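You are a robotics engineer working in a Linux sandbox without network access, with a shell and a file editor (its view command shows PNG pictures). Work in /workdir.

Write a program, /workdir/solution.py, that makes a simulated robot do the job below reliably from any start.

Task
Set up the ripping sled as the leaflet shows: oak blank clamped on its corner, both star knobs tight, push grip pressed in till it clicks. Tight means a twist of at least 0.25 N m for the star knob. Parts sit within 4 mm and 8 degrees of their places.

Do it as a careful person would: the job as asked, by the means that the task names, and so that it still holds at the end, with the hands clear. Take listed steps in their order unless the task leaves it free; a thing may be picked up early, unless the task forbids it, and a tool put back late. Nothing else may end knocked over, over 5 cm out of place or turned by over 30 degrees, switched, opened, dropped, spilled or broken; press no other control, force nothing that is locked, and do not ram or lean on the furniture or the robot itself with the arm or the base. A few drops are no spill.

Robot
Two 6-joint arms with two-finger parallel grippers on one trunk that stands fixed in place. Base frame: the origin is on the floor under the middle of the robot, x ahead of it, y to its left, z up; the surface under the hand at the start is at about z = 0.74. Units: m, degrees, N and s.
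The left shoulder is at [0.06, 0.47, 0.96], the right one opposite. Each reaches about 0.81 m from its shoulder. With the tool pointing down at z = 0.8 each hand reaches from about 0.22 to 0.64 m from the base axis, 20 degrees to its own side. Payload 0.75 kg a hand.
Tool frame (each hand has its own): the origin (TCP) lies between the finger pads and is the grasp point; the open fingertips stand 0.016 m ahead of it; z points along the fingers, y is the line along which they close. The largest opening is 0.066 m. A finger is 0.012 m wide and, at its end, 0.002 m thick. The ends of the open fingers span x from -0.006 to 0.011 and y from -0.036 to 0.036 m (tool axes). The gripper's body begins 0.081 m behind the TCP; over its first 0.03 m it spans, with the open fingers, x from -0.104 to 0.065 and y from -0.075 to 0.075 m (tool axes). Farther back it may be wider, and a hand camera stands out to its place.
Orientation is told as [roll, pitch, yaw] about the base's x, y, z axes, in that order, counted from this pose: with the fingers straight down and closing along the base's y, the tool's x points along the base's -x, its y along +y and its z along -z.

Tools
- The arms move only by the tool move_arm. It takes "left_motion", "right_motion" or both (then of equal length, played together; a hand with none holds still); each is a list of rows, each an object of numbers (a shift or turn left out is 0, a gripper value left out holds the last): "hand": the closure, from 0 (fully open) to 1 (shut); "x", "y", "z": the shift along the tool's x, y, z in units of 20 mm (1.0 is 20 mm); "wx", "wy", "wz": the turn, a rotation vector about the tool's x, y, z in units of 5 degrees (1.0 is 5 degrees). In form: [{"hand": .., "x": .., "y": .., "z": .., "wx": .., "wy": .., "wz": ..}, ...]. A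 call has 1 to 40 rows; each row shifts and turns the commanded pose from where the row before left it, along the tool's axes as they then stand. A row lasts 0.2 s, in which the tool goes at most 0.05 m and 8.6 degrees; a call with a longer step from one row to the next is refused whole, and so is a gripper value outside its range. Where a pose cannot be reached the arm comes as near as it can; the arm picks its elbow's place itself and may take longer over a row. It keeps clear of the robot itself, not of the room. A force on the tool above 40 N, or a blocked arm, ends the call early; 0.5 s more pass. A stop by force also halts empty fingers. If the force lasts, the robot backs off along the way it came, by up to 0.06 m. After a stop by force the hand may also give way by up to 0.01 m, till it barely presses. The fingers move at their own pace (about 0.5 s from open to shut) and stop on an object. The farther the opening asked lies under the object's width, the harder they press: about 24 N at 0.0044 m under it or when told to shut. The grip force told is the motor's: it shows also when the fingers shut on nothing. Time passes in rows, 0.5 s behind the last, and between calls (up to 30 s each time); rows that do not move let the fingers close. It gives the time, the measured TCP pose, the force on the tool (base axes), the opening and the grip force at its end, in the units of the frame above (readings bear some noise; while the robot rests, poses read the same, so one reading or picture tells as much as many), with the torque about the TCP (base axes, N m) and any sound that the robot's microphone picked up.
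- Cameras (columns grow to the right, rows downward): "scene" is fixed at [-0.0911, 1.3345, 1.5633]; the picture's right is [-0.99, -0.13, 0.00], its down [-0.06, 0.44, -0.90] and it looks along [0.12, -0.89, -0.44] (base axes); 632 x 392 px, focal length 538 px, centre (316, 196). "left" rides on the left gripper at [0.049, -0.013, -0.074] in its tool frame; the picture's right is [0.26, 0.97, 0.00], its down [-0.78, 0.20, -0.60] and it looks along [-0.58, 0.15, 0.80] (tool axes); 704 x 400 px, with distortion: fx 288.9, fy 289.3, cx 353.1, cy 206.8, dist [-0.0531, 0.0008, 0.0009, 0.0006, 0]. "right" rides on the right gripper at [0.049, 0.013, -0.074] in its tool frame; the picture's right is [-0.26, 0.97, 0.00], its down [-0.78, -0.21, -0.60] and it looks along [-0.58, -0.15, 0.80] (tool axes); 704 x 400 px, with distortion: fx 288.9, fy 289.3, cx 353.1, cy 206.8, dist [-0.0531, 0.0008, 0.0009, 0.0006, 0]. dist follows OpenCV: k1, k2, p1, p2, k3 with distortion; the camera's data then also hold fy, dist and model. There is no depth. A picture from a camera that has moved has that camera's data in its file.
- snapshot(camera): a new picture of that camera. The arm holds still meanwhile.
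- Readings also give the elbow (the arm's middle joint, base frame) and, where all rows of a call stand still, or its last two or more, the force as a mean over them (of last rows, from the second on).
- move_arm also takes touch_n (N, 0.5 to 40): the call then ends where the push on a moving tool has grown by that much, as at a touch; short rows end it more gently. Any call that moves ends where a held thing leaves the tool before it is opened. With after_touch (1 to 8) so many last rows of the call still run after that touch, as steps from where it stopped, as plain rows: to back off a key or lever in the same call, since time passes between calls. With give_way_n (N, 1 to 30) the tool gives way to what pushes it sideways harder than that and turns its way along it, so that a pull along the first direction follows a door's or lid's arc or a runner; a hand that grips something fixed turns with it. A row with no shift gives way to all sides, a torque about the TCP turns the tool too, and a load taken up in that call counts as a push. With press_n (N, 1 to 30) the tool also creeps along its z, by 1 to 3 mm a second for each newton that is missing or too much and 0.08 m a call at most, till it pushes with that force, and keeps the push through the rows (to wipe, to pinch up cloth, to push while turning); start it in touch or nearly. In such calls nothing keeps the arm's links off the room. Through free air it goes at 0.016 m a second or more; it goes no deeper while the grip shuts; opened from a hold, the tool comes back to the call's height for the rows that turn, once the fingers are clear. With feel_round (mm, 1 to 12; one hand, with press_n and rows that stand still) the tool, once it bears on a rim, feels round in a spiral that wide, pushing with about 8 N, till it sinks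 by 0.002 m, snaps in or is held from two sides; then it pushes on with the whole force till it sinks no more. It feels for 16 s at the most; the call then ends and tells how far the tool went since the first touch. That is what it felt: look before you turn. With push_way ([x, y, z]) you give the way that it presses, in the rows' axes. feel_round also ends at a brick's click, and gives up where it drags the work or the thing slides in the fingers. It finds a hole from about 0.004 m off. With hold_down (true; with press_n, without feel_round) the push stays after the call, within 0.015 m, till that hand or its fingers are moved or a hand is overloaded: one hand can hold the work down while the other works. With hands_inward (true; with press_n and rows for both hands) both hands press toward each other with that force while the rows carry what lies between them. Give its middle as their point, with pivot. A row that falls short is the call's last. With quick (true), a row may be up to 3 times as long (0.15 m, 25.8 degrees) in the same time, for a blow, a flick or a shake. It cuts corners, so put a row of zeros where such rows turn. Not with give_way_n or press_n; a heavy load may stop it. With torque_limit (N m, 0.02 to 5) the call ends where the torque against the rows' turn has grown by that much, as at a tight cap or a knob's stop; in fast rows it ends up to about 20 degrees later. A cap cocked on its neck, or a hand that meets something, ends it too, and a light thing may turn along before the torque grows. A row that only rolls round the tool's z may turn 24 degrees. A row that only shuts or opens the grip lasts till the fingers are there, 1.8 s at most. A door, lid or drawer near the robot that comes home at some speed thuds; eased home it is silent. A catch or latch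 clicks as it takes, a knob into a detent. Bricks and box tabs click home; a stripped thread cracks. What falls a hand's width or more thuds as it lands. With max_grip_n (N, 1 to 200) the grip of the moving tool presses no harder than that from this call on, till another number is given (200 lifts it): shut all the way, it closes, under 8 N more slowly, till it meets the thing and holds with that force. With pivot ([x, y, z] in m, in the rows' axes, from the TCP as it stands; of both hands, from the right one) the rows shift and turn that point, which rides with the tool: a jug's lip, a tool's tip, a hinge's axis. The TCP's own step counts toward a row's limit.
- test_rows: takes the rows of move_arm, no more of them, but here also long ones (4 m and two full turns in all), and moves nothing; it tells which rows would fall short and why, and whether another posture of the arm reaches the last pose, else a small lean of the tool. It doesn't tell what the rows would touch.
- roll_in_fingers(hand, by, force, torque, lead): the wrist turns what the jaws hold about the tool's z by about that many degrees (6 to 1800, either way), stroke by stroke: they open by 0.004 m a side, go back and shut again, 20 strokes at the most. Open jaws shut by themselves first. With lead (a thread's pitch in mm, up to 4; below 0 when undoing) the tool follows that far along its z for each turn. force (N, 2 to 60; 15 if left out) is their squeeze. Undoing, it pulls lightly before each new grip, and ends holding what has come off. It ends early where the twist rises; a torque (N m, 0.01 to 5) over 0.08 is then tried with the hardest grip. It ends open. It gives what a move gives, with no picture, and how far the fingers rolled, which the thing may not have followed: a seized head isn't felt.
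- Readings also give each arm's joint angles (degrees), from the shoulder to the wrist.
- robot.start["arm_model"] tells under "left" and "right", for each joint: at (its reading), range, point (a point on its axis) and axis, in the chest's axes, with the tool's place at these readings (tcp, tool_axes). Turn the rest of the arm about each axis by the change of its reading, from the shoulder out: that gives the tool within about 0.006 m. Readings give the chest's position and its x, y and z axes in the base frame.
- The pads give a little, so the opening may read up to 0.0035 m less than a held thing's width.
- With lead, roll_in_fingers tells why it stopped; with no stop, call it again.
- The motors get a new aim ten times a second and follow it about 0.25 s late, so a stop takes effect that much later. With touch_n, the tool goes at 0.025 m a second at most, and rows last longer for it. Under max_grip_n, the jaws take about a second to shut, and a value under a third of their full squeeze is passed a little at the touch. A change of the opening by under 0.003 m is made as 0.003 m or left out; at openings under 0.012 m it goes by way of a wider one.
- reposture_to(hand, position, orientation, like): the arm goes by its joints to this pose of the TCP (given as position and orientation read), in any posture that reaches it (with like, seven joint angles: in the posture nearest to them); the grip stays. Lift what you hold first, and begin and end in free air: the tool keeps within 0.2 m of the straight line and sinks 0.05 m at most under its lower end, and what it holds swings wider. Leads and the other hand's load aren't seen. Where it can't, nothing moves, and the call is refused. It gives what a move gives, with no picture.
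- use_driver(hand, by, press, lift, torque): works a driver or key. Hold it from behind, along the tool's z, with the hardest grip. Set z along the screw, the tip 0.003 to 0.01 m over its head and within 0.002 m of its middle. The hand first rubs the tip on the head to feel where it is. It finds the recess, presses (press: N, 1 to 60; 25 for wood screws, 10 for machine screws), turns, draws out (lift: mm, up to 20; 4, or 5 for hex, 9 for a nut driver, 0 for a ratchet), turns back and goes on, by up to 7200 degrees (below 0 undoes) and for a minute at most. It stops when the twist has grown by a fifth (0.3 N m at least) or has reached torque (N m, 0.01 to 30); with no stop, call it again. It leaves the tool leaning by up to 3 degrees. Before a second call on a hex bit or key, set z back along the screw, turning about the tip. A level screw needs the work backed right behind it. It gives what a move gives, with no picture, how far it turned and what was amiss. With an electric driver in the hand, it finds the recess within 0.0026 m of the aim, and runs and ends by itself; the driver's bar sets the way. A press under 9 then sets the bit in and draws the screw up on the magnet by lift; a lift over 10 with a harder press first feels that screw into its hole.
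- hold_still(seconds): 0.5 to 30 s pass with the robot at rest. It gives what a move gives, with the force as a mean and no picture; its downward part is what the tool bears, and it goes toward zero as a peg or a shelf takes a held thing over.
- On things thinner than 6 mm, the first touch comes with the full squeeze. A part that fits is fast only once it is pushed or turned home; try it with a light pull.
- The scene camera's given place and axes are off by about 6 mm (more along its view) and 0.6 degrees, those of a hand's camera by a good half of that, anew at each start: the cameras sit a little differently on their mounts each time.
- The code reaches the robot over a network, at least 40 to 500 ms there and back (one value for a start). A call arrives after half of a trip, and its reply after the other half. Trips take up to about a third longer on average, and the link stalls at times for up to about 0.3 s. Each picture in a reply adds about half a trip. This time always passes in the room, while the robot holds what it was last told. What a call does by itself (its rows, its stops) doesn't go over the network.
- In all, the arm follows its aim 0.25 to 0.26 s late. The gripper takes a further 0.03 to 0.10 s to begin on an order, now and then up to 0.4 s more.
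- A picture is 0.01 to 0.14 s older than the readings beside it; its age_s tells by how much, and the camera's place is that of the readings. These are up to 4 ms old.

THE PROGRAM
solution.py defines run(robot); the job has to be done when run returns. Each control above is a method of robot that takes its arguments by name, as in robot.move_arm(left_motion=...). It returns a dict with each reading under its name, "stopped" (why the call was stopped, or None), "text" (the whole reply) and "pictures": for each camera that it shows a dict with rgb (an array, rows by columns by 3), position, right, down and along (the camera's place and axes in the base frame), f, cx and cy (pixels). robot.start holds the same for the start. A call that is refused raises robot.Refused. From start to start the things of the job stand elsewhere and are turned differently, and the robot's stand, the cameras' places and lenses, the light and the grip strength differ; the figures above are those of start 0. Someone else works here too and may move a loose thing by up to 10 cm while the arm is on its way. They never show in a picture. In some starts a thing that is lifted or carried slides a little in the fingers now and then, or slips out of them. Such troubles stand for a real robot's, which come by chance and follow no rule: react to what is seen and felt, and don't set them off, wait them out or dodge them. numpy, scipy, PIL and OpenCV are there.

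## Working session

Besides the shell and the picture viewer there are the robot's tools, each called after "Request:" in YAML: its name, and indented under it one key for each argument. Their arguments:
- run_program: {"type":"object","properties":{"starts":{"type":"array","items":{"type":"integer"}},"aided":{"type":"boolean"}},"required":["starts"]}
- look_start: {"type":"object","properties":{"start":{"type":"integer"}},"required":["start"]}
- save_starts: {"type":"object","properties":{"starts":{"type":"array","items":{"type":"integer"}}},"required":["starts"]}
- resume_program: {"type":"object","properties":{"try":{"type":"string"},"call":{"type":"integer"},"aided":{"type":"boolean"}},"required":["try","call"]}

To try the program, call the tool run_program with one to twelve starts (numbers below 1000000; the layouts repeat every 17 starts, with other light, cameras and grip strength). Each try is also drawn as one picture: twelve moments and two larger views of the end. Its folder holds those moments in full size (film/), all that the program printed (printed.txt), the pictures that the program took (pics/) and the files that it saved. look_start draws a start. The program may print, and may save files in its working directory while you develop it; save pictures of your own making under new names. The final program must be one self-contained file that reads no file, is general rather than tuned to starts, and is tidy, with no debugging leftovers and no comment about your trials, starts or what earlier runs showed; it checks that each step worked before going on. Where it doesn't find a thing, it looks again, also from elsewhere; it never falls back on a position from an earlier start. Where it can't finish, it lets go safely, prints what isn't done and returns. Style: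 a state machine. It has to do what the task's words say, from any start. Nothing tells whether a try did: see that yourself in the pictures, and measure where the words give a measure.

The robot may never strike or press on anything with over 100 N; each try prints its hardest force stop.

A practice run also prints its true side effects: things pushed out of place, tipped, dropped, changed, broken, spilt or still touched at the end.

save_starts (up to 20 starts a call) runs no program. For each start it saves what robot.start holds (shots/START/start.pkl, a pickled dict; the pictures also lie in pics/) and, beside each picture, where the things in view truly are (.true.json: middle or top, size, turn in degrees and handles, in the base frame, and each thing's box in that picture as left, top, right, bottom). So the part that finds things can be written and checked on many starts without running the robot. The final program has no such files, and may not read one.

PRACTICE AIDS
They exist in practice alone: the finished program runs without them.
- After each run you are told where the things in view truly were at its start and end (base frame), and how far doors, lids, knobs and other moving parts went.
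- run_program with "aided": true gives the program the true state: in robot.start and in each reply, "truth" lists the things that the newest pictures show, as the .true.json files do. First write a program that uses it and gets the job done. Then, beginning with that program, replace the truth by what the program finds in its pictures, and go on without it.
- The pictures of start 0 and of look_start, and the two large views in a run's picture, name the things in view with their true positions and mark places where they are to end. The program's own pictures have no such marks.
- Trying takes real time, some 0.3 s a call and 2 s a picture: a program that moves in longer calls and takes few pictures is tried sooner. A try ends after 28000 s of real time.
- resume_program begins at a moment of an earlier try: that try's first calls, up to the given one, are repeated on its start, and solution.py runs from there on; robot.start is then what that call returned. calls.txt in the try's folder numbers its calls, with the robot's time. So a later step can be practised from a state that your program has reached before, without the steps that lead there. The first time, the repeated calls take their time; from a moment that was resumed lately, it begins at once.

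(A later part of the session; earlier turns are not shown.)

```bash
cd /workdir; cat src/f_arm.py src/g_space.py
```

```text
from e_parts import *


# ---------------------------------------------------------------- the arms

UPPER_ARM = (0.05955, 0.3)
FOREARM = 0.3
HAND = 0.2
CRANK = math.atan2(*UPPER_ARM)
DOWN = np.diag([-1.0, 1.0, -1.0])
JOINTS = [0, 1, 3, 4, 5, 6]
# How far an arm may truly be from its readings: its stand's shift and tilt, its joints' zeros, its camera's seat.
ARM_ERRORS = np.r_[mm(6, 6, 3), np.array([0.4, 0.4, 1.5, 1, 1, 4, 2, 4]) * DEG, mm(0.6, 0.6, 0.6), [0.15 * DEG] * 3]
# The joints' stiffness in N m per radian, and the lag at which each one breaks away from its friction.
STIFFNESS = np.array([67, 230, 223, 37, 63, 7.5])
FRICTION = np.array([0.25, 0.9, 0.4, 0.25, 0.2, 0.35]) * DEG
LOG = dict(calls=[], pics=[], count=0, text=[])  #dev
U6 = np.array([MM, MM, MM, DEG, DEG, DEG])  #dev
np.set_printoptions(precision=1, suppress=True, linewidth=200)  #dev
def say(*words):  #dev
    LOG["text"].append(f"[{LOG['count']}] " + " ".join(f"{w:.2f}" if isinstance(w, float) else str(w) for w in words))  #dev
def shown(tag, *items):  #dev
    LOG["pics"][-1]["tag"] = tag; LOG["pics"][-1]["items"] += [(k.name, p) for k, p in items]  #dev
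def note_call(arm, tag, options):  #dev
    LOG["calls"].append(dict(n=LOG["count"], tag=tag, side=arm.side, aim=arm.aim, q=arm.q, sag=arm.sag(arm.q), pose=arm.pose(), reply={k: v for k, v in arm.link.reply.items() if k not in ("pictures", "text", "truth")}, options=options))  #dev


class Trouble(Exception):
    """A step that didn't work out."""


def spin(axis, angles):
    """Turns about the y (1) or z (2) axis, one matrix for each angle."""
    R = np.zeros(np.shape(angles) + (3, 3))
    a, b = (2, 0) if axis == 1 else (0, 1)
    R[..., axis, axis] = 1
    R[..., a, a] = R[..., b, b] = np.cos(angles)
    R[..., b, a] = np.sin(angles)
    R[..., a, b] = -np.sin(angles)
    return R


class Link:
    """The line to the robot. Each reply tells both arms where they are."""

    def __init__(self, robot):
        self.robot, self.reply, self.heard = robot, robot.start, ""
        self.arms = [Arm(self, side) for side in ("left", "right")]

    def call(self, name, **arguments):
        try:
            self.reply = getattr(self.robot, name)(**arguments)
        except self.robot.Refused as refusal:
            raise Trouble(f"{name} was refused: {refusal}") from refusal
        LOG["count"] += 1; LOG["clock"] = self.reply.get("clock", LOG.get("clock", 0))  #dev
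        self.heard += str(self.reply.get("heard") or "")
        if self.reply.get("heard"): say("   HEARD", self.reply["heard"])  #dev
        for arm in self.arms:
            arm.note(self.reply)
        return self.reply


class Arm:
    """One arm: where it reads, where it was told to be, and how far its readings are from the truth."""

    def __init__(self, link, side):
        self.link, self.side, self.readings = link, side, {}
        start, model = link.reply, link.reply["arm_model"][side]
        self.sign = math.copysign(1, model["axis"][0][2])
        self.shoulder = np.array(start["chest position"]) + model["point"][1]
        self.limits = np.radians(np.array(model["range"])[JOINTS])
        self.errors = np.zeros(len(ARM_ERRORS))
        self.note(start)
        picture = start["pictures"][side]
        axes = Rotation.from_matrix(np.array([picture["right"], picture["down"], picture["along"]]).T).as_matrix()
        self.seat = inv(self.chain(self.q)) @ frame(axes, picture["position"])
        self.aim, self.hand = self.q.copy(), 0.0

    def note(self, reply):
        self.readings.update({key.split("_", 1)[1]: value for key, value in reply.items() if key.startswith(self.side + "_")})
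        turn = Rotation.from_euler("xyz", self.readings["orientation"], degrees=True).as_matrix() @ DOWN
        self.q = self.solve(frame(turn, self.readings["position"]))[0]
        self.width = float(self.readings["width"])
        if reply.get("stopped"):
            self.aim = self.q.copy()

    def chain(self, q):
        """The tool's pose at these joint angles, as the robot reckons it."""
        q = np.asarray(q)
        upper = spin(2, self.sign * q[..., 0]) @ spin(1, q[..., 1])
        fore = upper @ spin(1, q[..., 2])
        tool = fore @ spin(2, self.sign * q[..., 3]) @ spin(1, q[..., 4]) @ spin(2, self.sign * q[..., 5])
        T = np.zeros(q.shape[:-1] + (4, 4))
        T[..., :3, :3], T[..., 3, 3] = tool, 1
        T[..., :3, 3] = self.shoulder + upper @ [UPPER_ARM[0], 0, UPPER_ARM[1]] + FOREARM * fore[..., 2] + HAND * tool[..., 2]
        return T

    def solve(self, T):
        """The joint angles for a pose as the robot reckons it, and the reach to spare in metres."""
        wrist = T[..., :3, 3] - HAND * T[..., :3, 2] - self.shoulder
        out, far, upper = np.hypot(wrist[..., 0], wrist[..., 1]), np.linalg.norm(wrist, axis=-1), math.hypot(*UPPER_ARM)
        bend = np.arccos(np.clip((far ** 2 - upper ** 2 - FOREARM ** 2) / (2 * upper * FOREARM), -1, 1))
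        lift = np.arctan2(out, wrist[..., 2]) - np.arctan2(FOREARM * np.sin(bend), upper + FOREARM * np.cos(bend)) - CRANK
        swing = np.arctan2(wrist[..., 1], wrist[..., 0])
        M = np.swapaxes(spin(2, swing) @ spin(1, lift + bend + CRANK), -1, -2) @ T[..., :3, :3]
        q = [self.sign * swing, lift, bend + CRANK, self.sign * np.arctan2(M[..., 1, 2], M[..., 0, 2]),
             np.arccos(np.clip(M[..., 2, 2], -1, 1)), self.sign * np.arctan2(M[..., 2, 1], -M[..., 2, 0])]
        return np.stack(q, -1), upper + FOREARM - far

    def stand(self, errors):
        return shift(*self.shoulder) @ nudge(np.r_[errors[:5], 0]) @ shift(*-self.shoulder)

    def pose(self, q=None, errors=None):
        """The tool's true pose."""
        errors = self.errors if errors is None else errors
        return self.stand(errors) @ self.chain((self.q if q is None else q) + errors[5:11])

    def camera(self, q=None, errors=None):
        errors = self.errors if errors is None else errors
        return self.pose(q, errors) @ self.seat @ nudge(errors[11:])

    def joints(self, T):
        """The readings at which the tool truly has this pose, and the reach to spare."""
        q, spare = self.solve(inv(self.stand(self.errors)) @ T)
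        return q - self.errors[5:11], spare

    def room(self, q):
        """How far these joint angles keep from their limits and from the wrist's dead point."""
        left = np.minimum(q - self.limits[:, 0], self.limits[:, 1] - q)
        return np.minimum((left * [1, 5, 1, 1, 1, 1]).min(-1), q[..., 4])

    def sag(self, q):
        """How far the soft joints hang beyond their aim under the arm's weight."""
        hand = math.sin(q[1] + q[2] + q[4])
        return np.array([0, 1.1 + 0.5 * hand, 0.4, 0, 0.5 * hand - 0.1, 0]) * DEG

    def sync(self):
        """Sets the commanded pose anew, so that the arm stays where it is and pushes on nothing."""
        aim = self.q - self.sag(self.q)
        T = self.chain(aim)
        angles = Rotation.from_matrix(T[:3, :3] @ DOWN).as_euler("xyz", degrees=True)
        try:
            if not self.link.call("reposture_to", hand=self.side, position=T[:3, 3].tolist(), orientation=angles.tolist(),
                                  like=np.insert(np.degrees(aim), 2, 0).tolist())["stopped"]:
                self.aim = aim
        except Trouble as trouble:  #dev
            say("   SYNC REFUSED", trouble); self.play(self.route([aim], 0.01))  #dev
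        except Trouble:
            self.play(self.route([aim], 0.01))
        note_call(self, "sync", {})  #dev

    def play(self, aims, hand=None, **options):
        """Sends one row for each set of joint angles. Only a call with options may be stopped; it tells if it was."""
        self.hand = self.hand if hand is None else float(np.clip(hand, 0, 1))
        for first in range(0, len(aims), 40):
            chunk = list(aims[first:first + 40])
            poses = self.chain(np.array([self.aim] + chunk))
            steps = [gap(a, b) / [0.02, 0.02, 0.02, 5 * DEG, 5 * DEG, 5 * DEG] for a, b in zip(poses, poses[1:])]
            rows = [dict(zip(("x", "y", "z", "wx", "wy", "wz"), step.tolist()), hand=self.hand) for step in steps]
            stopped = self.link.call("move_arm", **{self.side + "_motion": rows}, **options)["stopped"]
            if not stopped:
                self.aim = np.array(chunk[-1])
            note_call(self, __import__("sys")._getframe(1).f_code.co_name, options)  #dev
            if stopped and not options:
                raise Trouble(stopped)
            if stopped:
                return True
        return False

    def route(self, corners, pace):
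        """Joint angles through the corners from the present aim, at so many metres a row at most, eased at both ends."""
        corners = np.array([self.aim] + list(corners))
        fine = np.vstack([corners[:1]] + [np.linspace(a, b, 25)[1:] for a, b in zip(corners, corners[1:])])
        poses = self.chain(fine)
        moved = np.linalg.norm(np.diff(poses[:, :3, 3], axis=0), axis=1)
        turned = np.linalg.norm(np.diff(poses[:, :3, :3], axis=0), axis=(1, 2)) / math.sqrt(2)
        turned = np.maximum(turned, 0.7 * np.abs(np.diff(fine, axis=0)).max(1))
        rows = np.r_[0, np.cumsum(np.maximum(moved / pace, turned / min(7.5 * DEG, pace / 0.08)) + 1e-9)]
        count = math.ceil(rows[-1] + 0.5) + 1
        speeds = np.minimum(np.minimum(np.arange(count) + 0.5, count - np.arange(count) - 0.5) / 1.5, 1)
        while rows[-1] > speeds.sum():
            speeds = np.insert(speeds, len(speeds) // 2, 1)
        at = np.cumsum(speeds) / speeds.sum() * rows[-1]
        return list(np.stack([np.interp(at, rows, joint) for joint in fine.T], 1))

    def slack(self):
        """How far each joint's aim is ahead of it, apart from its sag."""
        return self.aim - self.q + self.sag(self.q)

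    def take_up(self, slack, step):
        """The slack at which the joints follow this step at once."""
        way = np.sign(step)
        return slack + way * np.maximum(0.8 * FRICTION - way * slack, 0) * np.minimum(np.abs(step) / (0.2 * DEG), 1)

    def load(self, force, point, q):
        """The lag that lets each joint bear its share of a push straight down at a point of the tool."""
        return self.jacobian(point, q)[:, 2] * -force / STIFFNESS

    def move(self, *corners, pace=0.035):
        """Goes through these joint readings, allowing for sag and friction."""
        aims = [q - self.sag(q) + self.take_up(0, q - last) for last, q in zip((self.q,) + corners, corners)]
        self.play(self.route(aims, pace))

    def follow(self, poses, pace, force=0, **options):
        """Goes through poses that lie close together, each joint taking up its friction as it sets off."""
        q, aims, most = self.q, [], FRICTION + 0.4 * DEG
        slack = np.clip(self.slack() - self.load(force, PAD, q), -most, most)
        for goal in self.joints(np.array(poses))[0]:
            if np.abs(goal - q).max() > 0.6:
                raise Trouble("the wrist would swing round")
            slack = self.take_up(slack, goal - q)
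            aims += [end - self.sag(end) + slack + self.load(force, PAD, end) for end in (q, goal)]
            q = goal
        return self.play(self.route(aims, pace), **options)

    def glide(self, goal, pace=0.012, **options):
        """Goes to a pose in a straight line."""
        start = self.pose()
        way = gap(start, goal)
        count = int(max(norm(way[:3]) / 0.015, norm(way[3:]) / 0.1)) + 1
        return self.follow([start @ nudge(way * (k + 1) / count) for k in range(count)], pace, **options)

    def settle(self, goal, point, across, height, tries=7):
        """Edges a point of the tool toward where it is at the goal, to within so much; gives what is left."""
        def miss(q):
            pose = self.pose(q)
            return np.r_[apply(goal, point) - apply(pose, point), rotvec(goal[:3, :3] @ pose[:3, :3].T)]

        weights = 1 / np.r_[mm(0.3, 0.3, 0.3 * height / across), np.radians([0.8, 0.8, 0.5])]
        for _ in range(tries):
            left = miss(self.q)
            if norm(left[:2]) < across and abs(left[2]) < height and norm(left[3:]) < 1.5 * DEG:
                break
            rate = np.array([left - miss(self.q + 1e-4 * joint) for joint in np.eye(6)]).T / 1e-4
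            freedom = np.radians([0.25, 0.1 if abs(left[2]) < 5 * MM else 1, 0.4, 1.5, 1.5, 2])
            step = np.linalg.lstsq(np.vstack([rate * weights[:, None], np.diag(1 / freedom)]),
                                   np.r_[left * weights, np.zeros(6)], rcond=None)[0].clip(-2 * DEG, 2 * DEG)
            start = self.q - self.sag(self.q) + self.take_up(np.clip(self.slack(), -2.5 * FRICTION, 2.5 * FRICTION), step)
            self.play([start + step / 2, start + step])
        return miss(self.q)[:3]

    def jacobian(self, point, q):
        """For each joint, how a point of the tool shifts as it moves."""
        moved = self.pose(q + 1e-5 * np.eye(7, 6)) @ np.r_[point, 1]
        return (moved[:6, :3] - moved[6, :3]) / 1e-5

    def bear(self, force, point):
        """Leans straight down with a point of the tool."""
        friction = 0.8 * FRICTION * np.tanh(self.jacobian(point, self.q)[:, 2] / -0.05)
        aim = self.q - self.sag(self.q) + self.load(force, point, self.q) + friction
        self.play(self.route([aim], 0.008) + [aim])

    def feel(self, force, radius):
        """Presses straight down and feels round for a hole, within so many millimetres."""
        self.play([self.aim] * 3, press_n=force, push_way=(-self.pose()[2, :3]).tolist(), feel_round=radius)
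        say("   felt:", str(self.link.reply["stopped"])[:110])  #dev
        self.sync()

    def grip(self, width):
        self.play([self.aim] * 3, hand=1 - width / OPEN)


class Sight:
    """A picture together with the readings at which it was taken."""

    def __init__(self, arm, picture):
        self.arm, self.q, self.width = arm, arm.q.copy(), arm.width
        self.view = View(picture)

    def mask(self):
        self.view.free, self.view.fields = free_pixels(self.view, self.arm.seat, self.width), {}
        return self

    def unmask(self):
        self.view.free, self.view.fields = np.ones_like(self.view.free), {}
        return self

    @property
    def camera(self):
        return self.arm.camera(self.q)


class Gauge:
    """A Kalman filter over both arms' errors and the sled's pose, fed with sightings of the sled."""

    SCATTER = spread(0.25, 0.25, 0.25, 0.06, 0.06, 0.06)

    def __init__(self, arms, sled):
        self.arms, self.origin = list(arms), sled
        self.first = np.diag(np.r_[ARM_ERRORS, ARM_ERRORS, mm(50, 50, 10), 0.1 * DEG, 0.1 * DEG, 15 * DEG] ** 2)
        self.cov = self.first.copy()
        self.set(np.zeros(len(self.cov)))

    def set(self, state):
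        self.state = state
        self.sled = self.origin @ nudge(state[-6:])
        for arm in self.arms:
            arm.errors = state[self.part(arm)]

    def pose(self):
        return self.sled

    def part(self, arm):
        first = self.arms.index(arm) * len(ARM_ERRORS)
        return slice(first, first + len(ARM_ERRORS))

    def predict(self, arm, q):
        """The sled's pose in the camera's frame, and how it changes with the state."""
        def seen(state):
            return inv(arm.camera(q, state[self.part(arm)])) @ self.origin @ nudge(state[-6:])

        pose, size = seen(self.state), len(self.state)
        rate = np.zeros((6, size))
        for k in [*range(size)[self.part(arm)], *range(size - 6, size)]:
            rate[:, k] = gap(pose, seen(self.state + 1e-5 * np.eye(size)[k])) / 1e-5
        return pose, rate

    def doubt(self, sight):
        rate = self.predict(sight.arm, sight.q)[1]
        return rate @ self.cov @ rate.T + self.SCATTER

    def learn(self, sightings, afresh=False):
        """Takes in (arm, readings, sled's pose in the camera's frame, information on it) for some pictures."""
        before = np.zeros(len(self.state)) if afresh else self.state
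        for _ in range(4 if afresh else 1):
            info = np.linalg.inv(self.first if afresh else self.cov)
            pull = info @ (before - self.state)
            for arm, q, seen, told in sightings:
                pose, rate = self.predict(arm, q)
                weight = told @ np.linalg.inv(np.eye(6) + self.SCATTER @ told)
                info, pull = info + rate.T @ weight @ rate, pull + rate.T @ weight @ gap(pose, seen)
            self.set(self.state + np.linalg.solve(info, pull))
        self.cov = np.linalg.inv(info)

    def anchor(self):
        """From now on all places are told in the frame in which the sled is where it now seems to be."""
        self.cov = self.cov - self.cov[:, -6:] @ np.linalg.solve(self.cov[-6:, -6:] + 1e-10 * np.eye(6), self.cov[-6:])

    def move(self, pose):
        """The sled has been moved to this pose on the table."""
        self.set(np.r_[self.state[:-6], self.state[-6:] + gap(self.sled, pose) * [1, 1, 0, 0, 0, 1]])
        self.loosen(5 * MM, 2 * DEG)

    def loosen(self, metres, angle):
        """Allows for the sled having been moved on the table."""
        self.cov[-6:, -6:] += np.diag([metres ** 2, metres ** 2, 0, 0, 0, angle ** 2])
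from f_arm import *


# ---------------------------------------------------------------- free space

GRIPPER_BOXES = [((-25, 25), (-75, 75), (-108, -81)), ((25, 66), (-30, 30), (-100, -68)),
                 ((-106, -25), (-24, 24), (-150, -98)), ((-30, 30), (-32, 32), (-215, -108))]
# A finger's sections: z, then its span in x and its span out from the pad.
FINGER_SECTIONS = np.array([(16, -1.3, 8.4, 0, 2.3), (-34, -19.5, 19, 5, 24), (-50, -25, 28, 6.5, 28), (-81, -25, 22, 8, 32)])


def skin(spans, spacing):
    """Points on the faces of a box."""
    axes = [np.linspace(a, b, max(2, round((b - a) / spacing) + 1)) for a, b in spans]
    grid = np.stack(np.meshgrid(*axes), -1).reshape(-1, 3)
    return grid[np.isclose(grid[:, :, None], np.array(spans)[None]).any((1, 2))]


def finger_skin():
    """Points all over a finger, in millimetres; toward its root they keep a margin round it."""
    rings = []
    for z in np.r_[16, 12, 8:-76:-6]:
        x0, x1, y0, y1 = (np.interp(-z, -FINGER_SECTIONS[:, 0], column) for column in FINGER_SECTIONS[:, 1:].T)
        margin = np.interp(-z, (-12, 30), (0, 2.5))
        ring = skin(((x0 - margin, x1 + margin), (y0, y1 + margin), (z - 100, z + 100)), 5.5)
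        rings.append(ring[ring[:, 2] == np.unique(ring[:, 2])[1]] * [1, 1, 0] + [0, 0, z])
    return np.vstack(rings)


BODY_SKIN = np.vstack([skin(spans, 13) for spans in GRIPPER_BOXES]) * MM
BODY_MARGIN = 5 * MM
FINGER_SKIN = finger_skin()


def solid_tops(planes, x, y):
    """How high a convex solid reaches over these spots; minus infinity beside it."""
    room = planes[:, 3] - x[..., None] * planes[:, 0] - y[..., None] * planes[:, 1]
    slope = np.where(np.abs(planes[:, 2]) < 1e-6, 1e-6, planes[:, 2])
    top = np.where(slope > 0, room / slope, np.inf).min(-1)
    bottom = np.where(slope < 0, room / slope, -np.inf).max(-1)
    return np.where(top > bottom, top, -np.inf)


class Space:
    """How far any point is from the table and from what stands on it."""

    CELL = 2.5 * MM
    LAYER = 3 * MM
    CORNER = np.array([0.0, -0.8])
    X, Y = np.meshgrid(np.arange(400) * CELL + CORNER[0], np.arange(640) * CELL + CORNER[1], indexing="ij")
    FAR = 0.04

    def __init__(self, table, clutter, bare, bodies):
        self.table = table
        self.heights = clutter.copy()
        for shape, pose in bodies:
            self.stamp(self.heights, shape, shift(z=-table) @ pose)
        self.open = cv2.distanceTransform(np.uint8(bare & (self.heights < MM)), cv2.DIST_L2, 3) * self.CELL
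        self.levels = np.r_[np.arange(40) * self.LAYER, 0.12 + np.arange(16) * 4 * self.LAYER]
        self.distance = np.empty((len(self.levels),) + self.X.shape, np.float16)
        below = np.zeros(self.X.shape, np.float32)
        for k, level in enumerate(self.levels):
            beside = cv2.distanceTransform((self.heights < level).astype(np.uint8), cv2.DIST_L2, 3) * self.CELL
            rise = level - self.levels[max(k - 1, 0)]
            below = np.minimum(np.minimum(np.maximum(beside - self.CELL / 2, 0), below + rise), self.FAR)
            self.distance[k] = below

    @classmethod
    def cells(cls, points):
        index = np.rint((points[..., :2] - cls.CORNER) / cls.CELL).astype(np.intp)
        return np.clip(index[..., 0], 0, cls.X.shape[0] - 1), np.clip(index[..., 1], 0, cls.X.shape[1] - 1)

    @classmethod
    def stamp(cls, heights, shape, pose):
        rows, cols = cls.cells(apply(pose, shape.cloud()))
        area = np.s_[max(rows.min() - 8, 0):rows.max() + 9, max(cols.min() - 8, 0):cols.max() + 9]
        for planes, _ in shape.solids:
            normals = planes[:, :3] @ pose[:3, :3].T
            placed = np.c_[normals, planes[:, 3] + normals @ pose[:3, 3] + 0.6 * MM * (1 - np.abs(normals[:, 2]))]
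            heights[area] = np.maximum(heights[area], solid_tops(placed, cls.X[area], cls.Y[area]))

    def clear(self, poses, points):
        """For each pose, the least distance of these points of it from anything; below zero within something."""
        where = np.float32(points) @ np.float32(poses[..., :3, :3]).swapaxes(-1, -2) + np.float32(poses[..., None, :3, 3])
        rows, cols = self.cells(where)
        z = where[..., 2] - self.table
        layer = np.clip(np.searchsorted(self.levels, z) - 1, 0, len(self.levels) - 1)
        over = z - self.heights[rows, cols]
        return np.minimum(self.distance[layer, rows, cols] + self.LAYER / 2, over).min(-1)

    def room(self, poses, points):
        """For each pose, how much bare table there is all round under these points of it."""
        return self.open[self.cells(points @ poses[:, :3, :3].swapaxes(1, 2) + poses[:, None, :3, 3])].min(1)

    def gripper(self, poses, width):
        """The fingers' clearance, or what the body's counts for, whose place is less sure."""
        fingers = self.clear(poses, np.vstack(on_fingers(FINGER_SKIN, width)))
        return np.minimum(fingers, 0.6 * (self.clear(poses, BODY_SKIN) - BODY_MARGIN))
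```

```bash
cd /workdir; cat src/j_rig.py
```

```text
from i_plan import *


# ---------------------------------------------------------------- the robot at the table

TABLE = 0.74
LOOK = unit([0, -0.42, 1])
# Views for the left arm: the spot from a middle, the camera's distance, and the tool's swing, tilt and roll.
SLED_VIEWS = [(0, 0, 0.3, 0, 0, 0), (0, 0, 0.24, 30, 15, -60), (0, 0, 0.24, -30, 15, 60), (0, 0, 0.22, 0, 35, 0),
              (0, 0, 0.27, 0, 10, 100)]
TABLE_VIEWS = [(-0.18, 0.04, 0.32, 0, 0, -45), (-0.22, 0.2, 0.32, 0, -20, -20), (-0.17, 0.33, 0.32, 0, -10, 10),
               (0, 0.3, 0.32, 0, 0, 60), (0.02, 0.36, 0.32, 0, 25, 0), (0.18, 0.36, 0.32, 0, 15, 0),
               (0.18, 0.2, 0.32, 30, 15, -30), (0.17, 0, 0.32, 0, 20, -30)]
NEAR_VIEWS = [(0, 0, 0.3, 0, 0, -70), (0, 0, 0.27, 0, 10, 0), (0, 0, 0.3, 0, 0, 70)]


class Lost(Trouble):
    """A thing that isn't where it was thought to be."""

    def __init__(self, thing):
        super().__init__(f"the {thing.kind.name} isn't where it was")
        self.thing = thing


def upright(turn):
    """The tool's turn with its tilt taken out."""
    axis = np.cross(turn[:, 2], -UP)
    return rot(unit(axis) * math.atan2(norm(axis), -turn[2, 2])) @ turn


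class Rig:
    """Both arms and what they know of the table: how they get about, and how they look at things."""

    def __init__(self, robot):
        self.link = Link(robot)
        self.arms = self.link.arms
        self.table, self.gauge, self.sled, self.things = TABLE, None, None, []
        self.clutter = np.full(Space.X.shape, 0.18, np.float32)
        self.bare = np.zeros(Space.X.shape, bool)
        self.remap()

    # ------------------------------------------------------------ getting about

    def chart(self, but=(), extra=()):
        standing = [thing for thing in self.things if thing.carrier not in self.arms and thing not in but]
        return Space(self.table, self.clutter, self.bare, bodies(standing) + list(extra))

    def remap(self, *but):
        self.space = self.chart(but)

    def load(self, arm):
        return next((thing for thing in self.things if thing.carrier is arm), None)

    def hull(self, arm):
        """Points all over the gripper and what it holds."""
        load = self.load(arm)
        return np.vstack([BODY_SKIN, *on_fingers(FINGER_SKIN, arm.width if load else OPEN)]
                         + ([apply(load.local, load.kind.cloud[::5])] if load else []))

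    def travel(self, arm, goal, width=None):
        """Goes to these joint readings, over all that stands in the way."""
        points, ways = self.hull(arm), []
        if width is not None:
            arm.hand = 1 - width / OPEN
        for lifts in sorted(itertools.product((0, 4, 8, 14, 22), repeat=2), key=sum):
            corners = [arm.q] + [q - [0, lift * DEG, 0, 0, 0, 0] for q, lift in zip((arm.q, goal), lifts) if lift] + [goal]
            poses = arm.pose(np.vstack([np.linspace(a, b, 3 + int(np.abs(a - b).max() / 0.04))
                                        for a, b in zip(corners, corners[1:])]))
            height = (poses[:, 2, :3] @ points.T).min(1) + poses[:, 2, 3] - self.table
            clear = np.minimum(self.space.clear(poses, points), height - 0.06)
            along = np.r_[0, np.cumsum(np.linalg.norm(np.diff(poses[:, :3] @ [0.08, 0, 0, 1], axis=0), axis=1))]
            need = np.minimum(np.minimum(clear[0] + 0.3 * along, clear[-1] + 0.3 * (along[-1] - along)), 0.03)
            ways.append(((clear - need).min() - sum(lifts) * 0.05 * MM, corners))
            if (clear - need).min() > -3 * MM:
                break
        if max(way[0] for way in ways) < -6 * MM: say("   tight travel", max(way[0] for way in ways) / MM)  #dev
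        arm.move(*max(ways, key=lambda way: way[0])[1][1:])

    def park(self, arm):
        goal = arm.joints(frame(rot_z(-0.3 * arm.sign) @ DOWN, arm.shoulder + [0.27, 0.02 * arm.sign, 0.09]))[0]
        if np.abs(goal - arm.q).max() > 0.12:
            self.travel(arm, goal)

    def use(self, arm):
        """Readies one arm for work, and gets the other out of its way."""
        self.remap()
        self.park(self.arms[1 - self.arms.index(arm)])
        arm.sync()

    def vantage(self, arm, point, distance, turn):
        """Joint readings at which the camera looks at a point from about so far, the tool turned about like this."""
        options = np.array(list(itertools.product(range(-40, 41, 10), range(-30, 51, 10), (1, 1.2, 1.45, 1.75))))
        outward = rot_z(heading(point - arm.shoulder))
        poses = np.tile(np.eye(4), (len(options), 1, 1))
        poses[:, :3, :3] = outward @ spin(1, -options[:, 1] * DEG) @ outward.T @ spin(2, options[:, 0] * DEG) @ turn
        ahead = arm.seat[:3, 3] + distance * options[:, 2:] * (arm.seat[:3, :3] @ LOOK)
        poses[:, :3, 3] = point - (poses[:, :3, :3] @ ahead[..., None])[..., 0]
        q, spare = arm.joints(poses)
        fine = (spare > 0.01) & (arm.room(q) > 8 * DEG) & (self.space.clear(poses, self.hull(arm)) > 0.018)
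        cost = (((options - [0, 0, 1]) / [20, 10, 0.12]) ** 2).sum(1)
        return q[fine][cost[fine].argmin()] if fine.any() else None

    # ------------------------------------------------------------ looking

    def look(self, arm):
        picture = self.link.call("snapshot", camera=arm.side)["pictures"][arm.side]
        LOG["pics"].append(dict(n=LOG["count"], side=arm.side, q=arm.q, w=arm.width, cam=arm.camera(), seat=arm.seat, tool=arm.pose(), truth=self.link.reply.get("truth"), tag="", items=[], things=[(t.kind.name, t.pose) for t in self.things], jpg=cv2.imencode(".jpg", np.asarray(picture["rgb"])[..., ::-1], [cv2.IMWRITE_JPEG_QUALITY, 96, cv2.IMWRITE_JPEG_SAMPLING_FACTOR, cv2.IMWRITE_JPEG_SAMPLING_FACTOR_444])[1], meta={k: v for k, v in picture.items() if k != "rgb"}))  #dev
        return Sight(arm, picture).mask()

    def tour(self, arm, middle, views, spin_by=0):
        """Takes these views round a point, as far as the arm can."""
        sights, side = [], -arm.sign
        for x, y, distance, swing, tilt, roll in views:
            point = middle + [x, side * y, 0]
            turn = rot_z(heading(point - arm.shoulder) + side * swing * DEG) @ rot_y(-tilt * DEG) @ DOWN
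            q = self.vantage(arm, point, distance, turn @ rot_z(side * (roll + spin_by) * DEG))
            if q is not None:
                self.travel(arm, q, None if self.load(arm) else OPEN)
                sights.append(self.look(arm))
        return sights

    def view(self, arm, thing, turn):
        """Pictures of a resting thing from close by: of its middle, or of both ends of a long one."""
        sights, half = [], thing.kind.cloud[:, 1].max() * thing.pose[:3, 1] * 0.8
        for point in [thing.middle + half, thing.middle - half] if thing.kind is BLANK else [thing.middle]:
            q = self.vantage(arm, point, 0.165, upright(turn))
            if q is not None:
                self.travel(arm, q, OPEN)
                sights.insert(0, self.look(arm))
        sights = sights or self.tour(arm, thing.middle, NEAR_VIEWS[1:2])
        if not sights:
            raise Trouble(f"there is no way to look at the {thing.kind.name}")
        return sights

    def lock(self, sight, reach):
        """The sled's match in a picture, within so many millimetres of its place; None if it isn't plain to see."""
        cov, others, pose = 4 * self.gauge.doubt(sight), bodies(self.things, self.sled), self.sled.pose
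        match = fit([(sight.view, sight.camera, others)], SLED.shape, pose, cov, (5, 3, 2, 1.2, 0.8, 0.8))
        if reach and match.count > 20 and (match.score < 0.7 or cov[3, 3] > DEG ** 2):
            wide = roam(sight, pose, cov + spread(5, 5, 0, 0, 0, 3), others, reach)
            say("   roamed", match.score, "->", wide.score, wide.count, gap(pose, wide.pose) / U6)  #dev
            match = wide if wide.merit > max(match.merit + 0.04, 0.5) else match
        say("   sled", match.score, match.count, gap(pose, match.pose) / U6)  #dev
        return match if match.score > 0.55 and match.count > 24 else None

    def fix(self, sight, reach=0):
        """Corrects the sled's place and the arm's errors by a picture; gives the sled's pose as that one shows it."""
        self.gauge.loosen(0.5 * MM, 0.2 * DEG)
        match = self.lock(sight, reach)
        if match is None:
            return None
        shown("fix", (SLED, match.pose))  #dev
        moved = gap(self.sled.pose, match.pose)
        if norm(moved[:2]) > 3 * MM or abs(moved[5]) > DEG:
            self.gauge.loosen(norm(moved[:2]), abs(moved[5]))
        seen = inv(sight.camera) @ match.pose
        self.gauge.learn([(sight.arm, sight.q, seen, match.info)])
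        return sight.camera @ seen

    def regain(self, arm):
        """Finds the sled again from farther off."""
        for view in NEAR_VIEWS:
            for sight in self.tour(arm, self.sled.pose[:3, 3], [view]):
                if self.fix(sight, 42) is not None:
                    return self.remap()
                match = find_sled(sight, self.table, spread(20, 20, 1, 0.3, 0.3, 8))
                if match.score > 0.6 and match.count > 150:
                    self.gauge.move(match.pose)
                    self.fix(sight)
                    return self.remap()
        raise Trouble("the sled isn't to be seen")

    def locate(self, thing, sights):
        """Sets a resting thing's pose by pictures from close by, the newest first."""
        kind, others, widths = thing.kind, bodies(self.things, thing), (6, 4, 2, 1.2, 0.8)
        square = squared(kind, thing.pose, self.table)
        prior = thing.pose if square is None else square
        shifts = np.array([shift(x, y) for x in np.arange(-9, 10, 3) * MM for y in np.arange(-9, 10, 3) * MM])
        scores = scan(sights[0].view, kind.shape, inv(sights[0].camera) @ prior, inv(prior) @ shifts @ prior, 9)
        starts, match = [prior] + peaks(scores, shifts @ prior, 2, 4 * MM), NO_MATCH
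        if square is not None:
            match = best(lay_over(kind, start, resting(kind, start, 3, 4, 0.5, 0.2), sights, others, widths) for start in starts)
        if kind.leans or match.score < 0.66:
            askew = best(lay_over(kind, start, resting(kind, start, 3, 4, 3, 6), sights, others, widths)
                         for start in starts + [thing.pose])
            say("   askew", match.score, askew.score, gap(prior, askew.pose) / U6)  #dev
            match = askew if askew.merit > match.merit + 0.04 else match
        say("   locate", kind.name, match.score, match.count, gap(prior, match.pose) / U6)  #dev
        shown("locate", (kind, match.pose))  #dev
        if match.merit < 0.45:
            raise Lost(thing)
        thing.place(match.pose, thing.carrier)

    def behold(self, thing, sight):
        """Sets a held thing's pose in the fingers by a picture; tells whether it was plain to see."""
        kind, others, prior = thing.kind, bodies(self.things, thing), thing.pose
        pad = inv(thing.local) @ shift(*PAD)
        cov = adjoint(pad) @ spread(1.2, 0.6, 1.2, 2, 5, 2) @ adjoint(pad).T
        slides = np.array([pad @ frame(rot_y(a * DEG), mm(x, 0, z)) @ inv(pad)
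                           for a in range(-42, 43, 6) for x in range(-12, 13, 3) for z in range(-9, 13, 3)])
        scores = scan(sight.view, kind.shape, inv(sight.camera) @ prior, slides, 11, 100)
        matches = [lay_over(kind, prior @ slide, cov, [sight], others, (6, 4, 2, 1.2, 0.8, 0.8))
                   for slide in [np.eye(4)] + peaks(scores, slides, 3, 4 * MM)]
        match = max(matches, key=lambda match: match.merit + 0.06 * (match is matches[0]))
        say("   behold", kind.name, match.score, match.count, gap(prior @ pad, match.pose @ pad) / U6, [round(m.merit, 2) for m in matches])  #dev
        shown("behold", (kind, match.pose))  #dev
        if match.merit > 0.42:
            thing.place(match.pose, thing.carrier)
        return match.merit > 0.42

    def is_seated(self, arm, thing, seated):
        """Looks at a part that was let go in its seat, which is given in the sled's frame, and notes where it truly is."""
        sights = self.view(arm, thing, arm.pose()[:3, :3])
        if self.fix(sights[0], 21) is None:
            self.regain(arm)
        kind, goal, others = thing.kind, self.sled.pose @ seated, bodies(self.things, thing)
        snug = lay_over(kind, goal, resting(kind, goal, 0.7, 2, 0.3, 0.5), sights, others, (3, 2, 1.2, 0.8))
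        free = best(lay_over(kind, start, spread(2, 2, 2, 4, 4, 4), sights, others, (6, 4, 2, 1.2, 0.8))
                    for start in (goal, thing.pose, shift(z=8 * MM) @ goal))
        say("   SEATED?", kind.name, snug.score, snug.count, gap(goal, snug.pose) / U6, "free", free.score, gap(goal, free.pose) / U6)  #dev
        fine = [match for match in (snug, free) if match.merit > max(0.42, free.merit - 0.1)
                and norm(gap(goal, match.pose)[:3]) < 3.2 * MM and norm(gap(goal, match.pose)[3:]) < 7 * DEG]
        shown("seated", (kind, (fine + [free])[0].pose))  #dev
        if not fine and free.merit < 0.45:
            raise Lost(thing)
        thing.place(*((fine[0].pose, self.gauge) if fine else (free.pose,)))
        return bool(fine)

    # ------------------------------------------------------------ looking round

    def overview(self, arm):
        """A picture that shows the sled, and the sled's pose in it."""
        for x, y in ((0.48, 0), (0.45, 0.15), (0.45, -0.15), (0.6, 0), (0.35, 0)):
            for sight in self.tour(arm, np.array([x, y, self.table]), [(0, 0, 0.39, 0, 0, -45)]):
                match = find_sled(sight, self.table, spread(20, 20, 15, 4, 4, 8))
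                if match.score > 0.66 and match.count > 250:
                    return sight, match.pose
        raise Trouble("the sled isn't to be seen")

    def calibrate(self):
        """Finds the sled, and from views of it, how far the arms and their cameras are from their readings."""
        sightings, taken = [], []
        for arm in self.arms:
            self.use(arm)
            first, pose = self.overview(arm)
            if arm is self.arms[0]:
                level = frame(rot_z(heading(pose[:3, 0])), [*pose[:2, 3], self.table]) @ SLED.rests[0]
                self.gauge = Gauge(self.arms, level)
                self.sled = Thing(SLED, level, self.gauge)
                self.things = [self.sled]
                self.clutter[np.hypot(Space.X - level[0, 3], Space.Y - level[1, 3]) < 0.33] = 0.1
                self.remap()
            sights = [first] + self.tour(arm, self.sled.pose[:3, 3], SLED_VIEWS)
            arm.seat, score = find_mount([sight.unmask().view for sight in sights[:3]], arm.width, arm.seat)
            say("mount", arm.side, score)  #dev
            count = 0
            for sight in sights:
                match = self.lock(sight.mask(), 42)
                if match and match.score > 0.68 and match.count > 60:
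                    sightings.append((arm, sight.q, inv(sight.camera) @ match.pose, match.info))
                    self.gauge.learn(sightings, afresh=True)
                    count += 1
            if count < 3 or score < 0.55:
                raise Trouble(f"the {arm.side} camera couldn't be set by the sled")
            taken += sights + self.tour(arm, self.sled.pose[:3, 3], TABLE_VIEWS)
        for sight in taken:
            match = self.lock(sight, 0) if all(sight.q is not q for _, q, _, _ in sightings) else None
            if match and match.score > 0.72 and match.count > 150:
                sightings.append((sight.arm, sight.q, inv(sight.camera) @ match.pose, match.info))
        self.gauge.learn(sightings, afresh=True)
        self.gauge.anchor()
        self.table = (self.sled.pose @ inv(SLED.rests[0]))[2, 3]
        say("errors", [arm.errors[5:11] / DEG for arm in self.arms], "sled", self.sled.pose[:3, 3] / MM)  #dev
        return taken

    def lacking(self, kind):
        return kind.count - sum(thing.kind is kind for thing in self.things)

    def take_stock(self, sights):
        """Adds the things that these pictures show on the table and that aren't known yet."""
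        for kind in KINDS:
            for ways in (kind.rests[:2 if kind is WASHER else 1], kind.rests[1:]):
                if self.lacking(kind):
                    seeds = seeds_for(kind, ways, sights, self.table, self.things, self.lacking(kind))
                    self.add(find(kind, seeds, sights, self.things, self.lacking(kind)))

    def add(self, found):
        self.things += found
        self.clutter[footprints(found, self.table, 0.015)] = 0

    def map_table(self, sights):
        """Notes what else stands on the table, and the bare table among the kit."""
        heights, bare = carve(sights, self.table, self.things)
        self.clutter = heights * ~(footprints(self.things, self.table, 0.012) & (heights < 0.03))
        among = np.zeros(heights.shape, np.uint8)
        corners = np.argwhere(footprints(self.things, self.table, 0.008))[:, ::-1].astype(np.int32)
        cv2.fillConvexPoly(among, cv2.convexHull(corners), 1)
        self.bare = (bare | footprints(self.things[1:], self.table, 0.012)) & (cv2.dilate(among, np.ones((13, 13))) > 0)
        self.remap()

    def comb(self, kind, spot, sights):
        """Looks by its outline alone for a thing of this kind round a spot, on the table and on the sled."""
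        seeds = []
        for x, y in itertools.product(np.arange(-1, 2) if kind is not WASHER else np.arange(-2, 3), repeat=2):
            at = np.r_[spot[:2] + 0.05 * np.array([x, y]), self.table]
            inside = (np.abs(apply(inv(self.sled.pose), at)[:2]) - mm(65, 150)).max()
            seeds += [(way, shift(*at[:2], self.table + floor), 24 * MM) for way in kind.rests[:1 if kind is WASHER else 4]
                      for floor in [0] * int(inside > -0.025) + [21 * MM] * int(inside < 0.025)]
        self.add(find(kind, seeds, sights, self.things, 1, 0.54))

    def seek(self, kind, spot, rounds):
        """Looks for a missing thing round the spot where it was last, and then all over the table."""
        sights, middle = [], self.sled.pose[:3, 3] if spot is None else np.r_[spot[:2], self.table]
        near, far = sorted(self.arms, key=lambda arm: norm(arm.shoulder - middle))
        for arm, point, views in ((near, middle, NEAR_VIEWS), (far, middle, NEAR_VIEWS[1:2]),
                                  (near, self.sled.pose[:3, 3], TABLE_VIEWS), (far, self.sled.pose[:3, 3], TABLE_VIEWS)):
            self.use(arm)
            sights += self.tour(arm, point, views, (0, 35, -35)[rounds % 3])
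            count = self.lacking(kind)
            self.take_stock(sights)
            if self.lacking(kind) == count and point is middle:
                self.comb(kind, middle, sights)
            if self.lacking(kind) < count:
                return True
        return False
```

```bash
cd /workdir; cat src/k_hands.py
```

```text
from j_rig import *


# ---------------------------------------------------------------- handling

PITCH = 1.25 * MM


class Hands(Rig):
    """The motions that the job is made of."""

    def opening(self, hold, tool, most):
        """The widest opening, up to so much over the part's width, at which the hand can come and go."""
        poses = np.array([shift(*hold.way_out(tool) * way) @ tool for way in mm(0, 10, 22, 35)])
        widths = np.minimum(hold.width + np.arange(most, SLACK - MM, -4 * MM), OPEN)
        return max(widths, key=lambda width: min(self.space.gripper(poses, width).min(), 4 * MM))

    def approach(self, thing, hold, tool, sights=None):
        """Brings the open fingers to just short of a part, by a last look if there are earlier ones."""
        arm, around = hold.arm, self.chart([thing])
        whole, self.space = self.space, around
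        width, out = self.opening(hold, tool, 24 * MM), hold.way_out(tool)
        above = max((apply(thing.pose, thing.kind.cloud) - apply(tool, PAD)) @ UP) if out[2] == 1 else 0.02
        self.space = whole
        self.travel(arm, arm.joints(shift(*out * (above + 0.022)) @ tool)[0], width)
        arm.glide(shift(*out * 0.018) @ tool)
        self.space = around
        if sights:
            self.locate(thing, [self.look(arm)] + sights)
            tool = thing.pose @ hold.grasp
        arm.glide(shift(*out * MM) @ tool, 0.006)
        return tool

    def take(self, thing, hold, insist):
        """Takes a thing up; tells False, with nothing touched, if the hold doesn't suit the way it turns out to lie."""
        arm, planned = hold.arm, thing.pose @ hold.grasp
        self.use(arm)
        sights = self.view(arm, thing, planned[:3, :3])
        self.locate(thing, sights)
        tool = thing.pose @ hold.grasp
        before, now = strain(hold, self.chart([thing]), np.array([planned, tool]), Planner.LIFT)
        if now > before + 2 and not insist:
            return False
        tool = self.approach(thing, hold, tool, sights)
        left = arm.settle(tool, PAD, MM, 1.3 * MM)
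        say("   settled", left / MM, "opening", arm.width / MM)  #dev
        if thing.kind is WASHER and apply(thing.pose, WASHER.cloud)[:, 2].max() < self.table + 5 * MM:
            arm.bear(2, PAD)
        self.grasp(thing, hold)
        thing.place(self.in_fingers(thing, hold), arm)
        hold.width = hold.least
        arm.glide(shift(z=Planner.LIFT) @ arm.pose())
        self.check_grip(thing, hold)
        return True

    def grasp(self, thing, hold):
        arm = hold.arm
        arm.grip(0)
        say("   grip", arm.width / MM, "of", hold.least / MM, "tool moved", gap(thing.pose @ hold.grasp, arm.pose()) / U6)  #dev
        if not hold.least - 4.5 * MM < arm.width < hold.width + 4 * MM:
            self.withdraw(hold)
            raise Trouble(f"the fingers missed the {thing.kind.name}")

    def in_fingers(self, thing, hold):
        """A thing's pose once the fingers have squared it up between them."""
        pad = hold.arm.pose() @ shift(*PAD)
        off = gap(pad, thing.pose @ hold.grasp @ shift(*PAD)) * [1, 0, 1, 0, 1, 0]
        return pad @ nudge(off) @ inv(hold.shut @ shift(*PAD))

    def check_grip(self, thing, hold):
        if hold.arm.width < max(hold.width - 12 * MM, 4 * MM):
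            raise Lost(thing)

    def release(self, hold):
        hold.arm.sync()
        hold.arm.grip(self.opening(hold, hold.arm.pose(), 12 * MM))

    def withdraw(self, hold):
        """Opens the fingers and takes them off the part."""
        self.release(hold)
        tool = hold.arm.pose()
        hold.arm.glide(shift(*hold.way_out(tool) * 0.035) @ tool, 0.01)
        self.remap()

    def hover(self, thing, hold, pose):
        """Brings a held part high over a pose, and looks how it sits in the fingers."""
        arm = hold.arm
        q, spare = arm.joints(np.array([shift(z=z) @ pose @ inv(thing.local) for z in mm(55, 40, 20)]))
        self.travel(arm, q[np.argmax(np.r_[spare[:-1] > 6 * MM, True])])
        self.check_grip(thing, hold)
        sight = self.look(arm)
        self.behold(thing, sight)
        return sight

    def lower(self, thing, goal, floor):
        """Lowers a held part till it is so high over its goal or bears on something; gives its height."""
        arm, level = thing.carrier, apply(goal, thing.kind.middle)[2]
        while thing.middle[2] > level + floor:
            before = thing.middle[2]
            arm.follow([shift(z=-min(4 * MM, before - level - floor + 2 * MM)) @ arm.pose()], 0.003)
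            if thing.middle[2] > before - MM:
                arm.bear(4, thing.local[:3, 3])
            say("      lower", (thing.middle - apply(goal, thing.kind.middle)) / MM, arm.slack() / DEG)  #dev
            if thing.middle[2] > before - MM:
                break
        return thing.middle[2] - level

    def set_down(self, thing, hold, target):
        """Puts a held thing on the table."""
        arm = hold.arm
        arm.glide(shift(z=6 * MM) @ target @ inv(thing.local), 0.008)
        arm.settle(shift(z=4 * MM) @ target @ inv(thing.local), PAD, 2 * MM, 3 * MM, 3)
        height = self.lower(thing, target, -3 * MM)
        say("   set down", gap(target, thing.pose) / U6)  #dev
        if height > 5 * MM:
            self.bare[footprints([thing], self.table, 0.01)] = False
            raise Trouble("the spot on the table isn't free")
        thing.place(shift(*(thing.middle - apply(target, thing.kind.middle))[:2]) @ target)
        self.withdraw(hold)

    def line_up(self, thing, hold, seated, height, aside):
        """Brings a held part just so high over its seat, which is given in the sled's frame; gives that in the room."""
        arm, goal = hold.arm, self.sled.pose @ seated
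        for _ in range(3):
            arm.glide(shift(*aside, height + 4 * MM) @ goal @ inv(thing.local), 0.008)
            self.check_grip(thing, hold)
            sight = self.look(arm)
            self.behold(thing, sight)
            sled = self.fix(sight)
            goal = (self.sled.pose if sled is None else sled) @ seated
            if norm(gap(shift(*aside, height + 4 * MM) @ goal, thing.pose) / [1, 1, 2, 12, 12, 12]) < 6 * MM:
                break
        left = arm.settle(shift(*aside, height) @ goal @ inv(thing.local), thing.local[:3, 3], 0.5 * MM, 1.5 * MM)
        say("   lined up", left / MM)  #dev
        return goal

    def insert(self, thing, hold, seat, seated, aside):
        """Puts a held part into its seat; tells whether it went far enough in to be let go."""
        arm, enough = hold.arm, min(seat.depth - 3.5 * MM, 6 * MM)
        goal = self.line_up(thing, hold, seated, seat.depth + 2.5 * MM, aside)
        height = self.lower(thing, goal, seat.ease - MM)
        if height > enough and thing.kind is not WASHER:
            arm.feel(8, 4 if thing.kind is BLANK else 3)
            self.gauge.loosen(3 * MM, DEG)
            say("   felt", (thing.middle - apply(goal, thing.kind.middle)) / MM)  #dev
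            self.lower(thing, goal, seat.ease - MM)
        self.check_grip(thing, hold)
        self.behold(thing, self.look(arm))
        off = thing.middle - apply(goal, thing.kind.middle)
        say("   IN" if off[2] < enough else "   NOT IN", off / MM, gap(goal, thing.pose)[3:] / DEG)  #dev
        return off[2] < enough

    def push_home(self, thing, seat):
        """Presses on the top of a seated part with the shut fingertips till it clicks; tells whether it did."""
        self.remap(thing)
        top, pushes = apply(self.sled.pose @ seat.pose, [0, 0, thing.kind.cloud[:, 2].max()]), []
        tips = mm((-1.3, 0, 16), (8.4, 0, 16))
        for arm, yaw, tilt in itertools.product(self.arms, circle(12), np.arange(-48, 49, 6) * DEG):
            turn = rot_z(heading(top - arm.shoulder) + yaw) @ rot_y(tilt) @ DOWN
            point = tips[(tips @ turn[2]).argmin()] if tilt else tips.mean(0)
            hold = Hold(arm, thing.kind, inv(thing.pose) @ frame(turn, top - turn @ point), 0.0, 0)
            hold.cost = strain(hold, self.space, thing.pose @ hold.grasp, 0.04) + 2 * abs(math.sin(yaw))
            pushes.append((hold, point))
        hold, point = min(pushes, key=lambda push: push[0].cost)
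        if hold.cost == np.inf:
            raise Trouble(f"no hand can press on the {thing.kind.name}")
        arm = hold.arm
        self.use(arm)
        self.locate(thing, self.view(arm, thing, (thing.pose @ hold.grasp)[:3, :3]))
        tool = thing.pose @ hold.grasp
        self.travel(arm, arm.joints(shift(z=0.025) @ tool)[0], 0.0)
        arm.glide(shift(z=4 * MM) @ tool, 0.006)
        arm.settle(shift(z=3 * MM) @ tool, point, 0.8 * MM, 2 * MM)
        arm.glide(shift(z=-MM) @ tool, 0.003)
        self.link.heard = ""
        for force in (4, 8, 13, 18, 24, 30, 34):
            arm.bear(force, point)
            off = apply(arm.pose(), point) - apply(tool, point)
            say("   push", force, off / MM, np.array(arm.readings["wrist_force"]))  #dev
            if self.link.heard or norm(off[:2]) > 7 * MM:
                break
        clicked = bool(self.link.heard)
        arm.sync()
        arm.glide(shift(z=0.03) @ arm.pose())
        self.gauge.loosen(2 * MM, DEG)
        return clicked

    def orbit(self, arm, point, angle, pace, force=0, **options):
        """Turns the hand clockwise round the upright through a point of it; gives how far it went before any stop."""
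        done = 0.0
        while abs(angle - done) > 3 * DEG:
            step = float(np.clip(angle - done, -65 * DEG, 65 * DEG))
            start, axis = arm.pose(), shift(*apply(arm.pose(), point))
            poses = [axis @ frame(rot_z(-a)) @ inv(axis) @ start for a in np.linspace(0, step, 8)[1:]]
            stopped = arm.follow(poses, pace, force, **options)
            went = -rotvec(arm.pose()[:3, :3] @ start[:3, :3].T)[2]
            say("      orbit", went / DEG, (apply(arm.pose(), point) - axis[:3, 3]) / MM, arm.slack() / DEG, "twist", self.twist(arm), stopped and self.link.reply["stopped"][:90])  #dev
            done += went
            if stopped or abs(went) < abs(step) / 2:
                break
        return done

    def twist(self, arm):
        """The torque against a clockwise turn, as the wrist's last joint feels it."""
        along = arm.chain(arm.q)[:3, 2]
        return float(np.array(arm.readings["ft_torque"]) @ along / along[2])

    def spot_knob(self, thing, sights, pose, rise):
        """Sets the pose of a knob on its stud by pictures, given about where it is and how sure its height is."""
        starts = [pose @ frame(rot_z(a)) for a in np.arange(0, 60, 15) * DEG]
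        match = best(lay_over(KNOB, start, resting(KNOB, start, 2, 10, rise, 0.5), sights, bodies(self.things, thing),
                              (6, 4, 2, 1.2, 0.8)) for start in starts)
        say("   knob", match.score, match.count, gap(pose, match.pose)[:3] / MM)  #dev
        shown("knob", (KNOB, match.pose))  #dev
        if match.merit > 0.42:
            thing.place(frame(pose[:3, :3], match.pose[:3, 3]), self.gauge)
        return match.merit > 0.42

    def regrip(self, thing, hold, pose):
        """Takes a knob on its stud anew; gives the knob's axis as a point of the tool."""
        arm, tool = hold.arm, pose @ hold.grasp
        thing.place(pose, self.gauge)
        back = rotvec(tool[:3, :3] @ arm.pose()[:3, :3].T)[2] % (2 * math.pi)
        axis = shift(*pose[:3, 3])
        off = gap(axis @ frame(rot_z(back)) @ inv(axis) @ arm.pose(), tool)
        if norm(off[:3]) < 6 * MM and norm(off[3:]) < 6 * DEG and back < 270 * DEG:
            arm.follow([axis @ frame(rot_z(a - back)) @ inv(axis) @ tool for a in np.linspace(0, back, 25)[1:]], 0.03)
        else:
            self.leave(arm)
            self.use(arm)
            self.fix(self.view(arm, thing, tool[:3, :3])[0], 21)
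            self.approach(thing, hold, thing.pose @ hold.grasp)
        if not self.spot_knob(thing, [self.look(arm)], thing.pose, 0.8):
            raise Trouble("the star knob isn't to be seen on its stud")
        arm.settle(thing.pose @ hold.grasp, PAD, MM, 1.5 * MM, 4)
        self.grasp(thing, hold)
        return apply(inv(arm.pose()), apply(self.in_fingers(thing, hold), mm(0, 0, 18)))

    def leave(self, arm):
        """Lifts both hands clear of whatever they are close to."""
        self.remap()
        for arm in self.arms:
            if self.space.gripper(arm.pose(), arm.width) < 12 * MM:
                arm.glide(shift(z=0.035) @ arm.pose(), 0.01)
```

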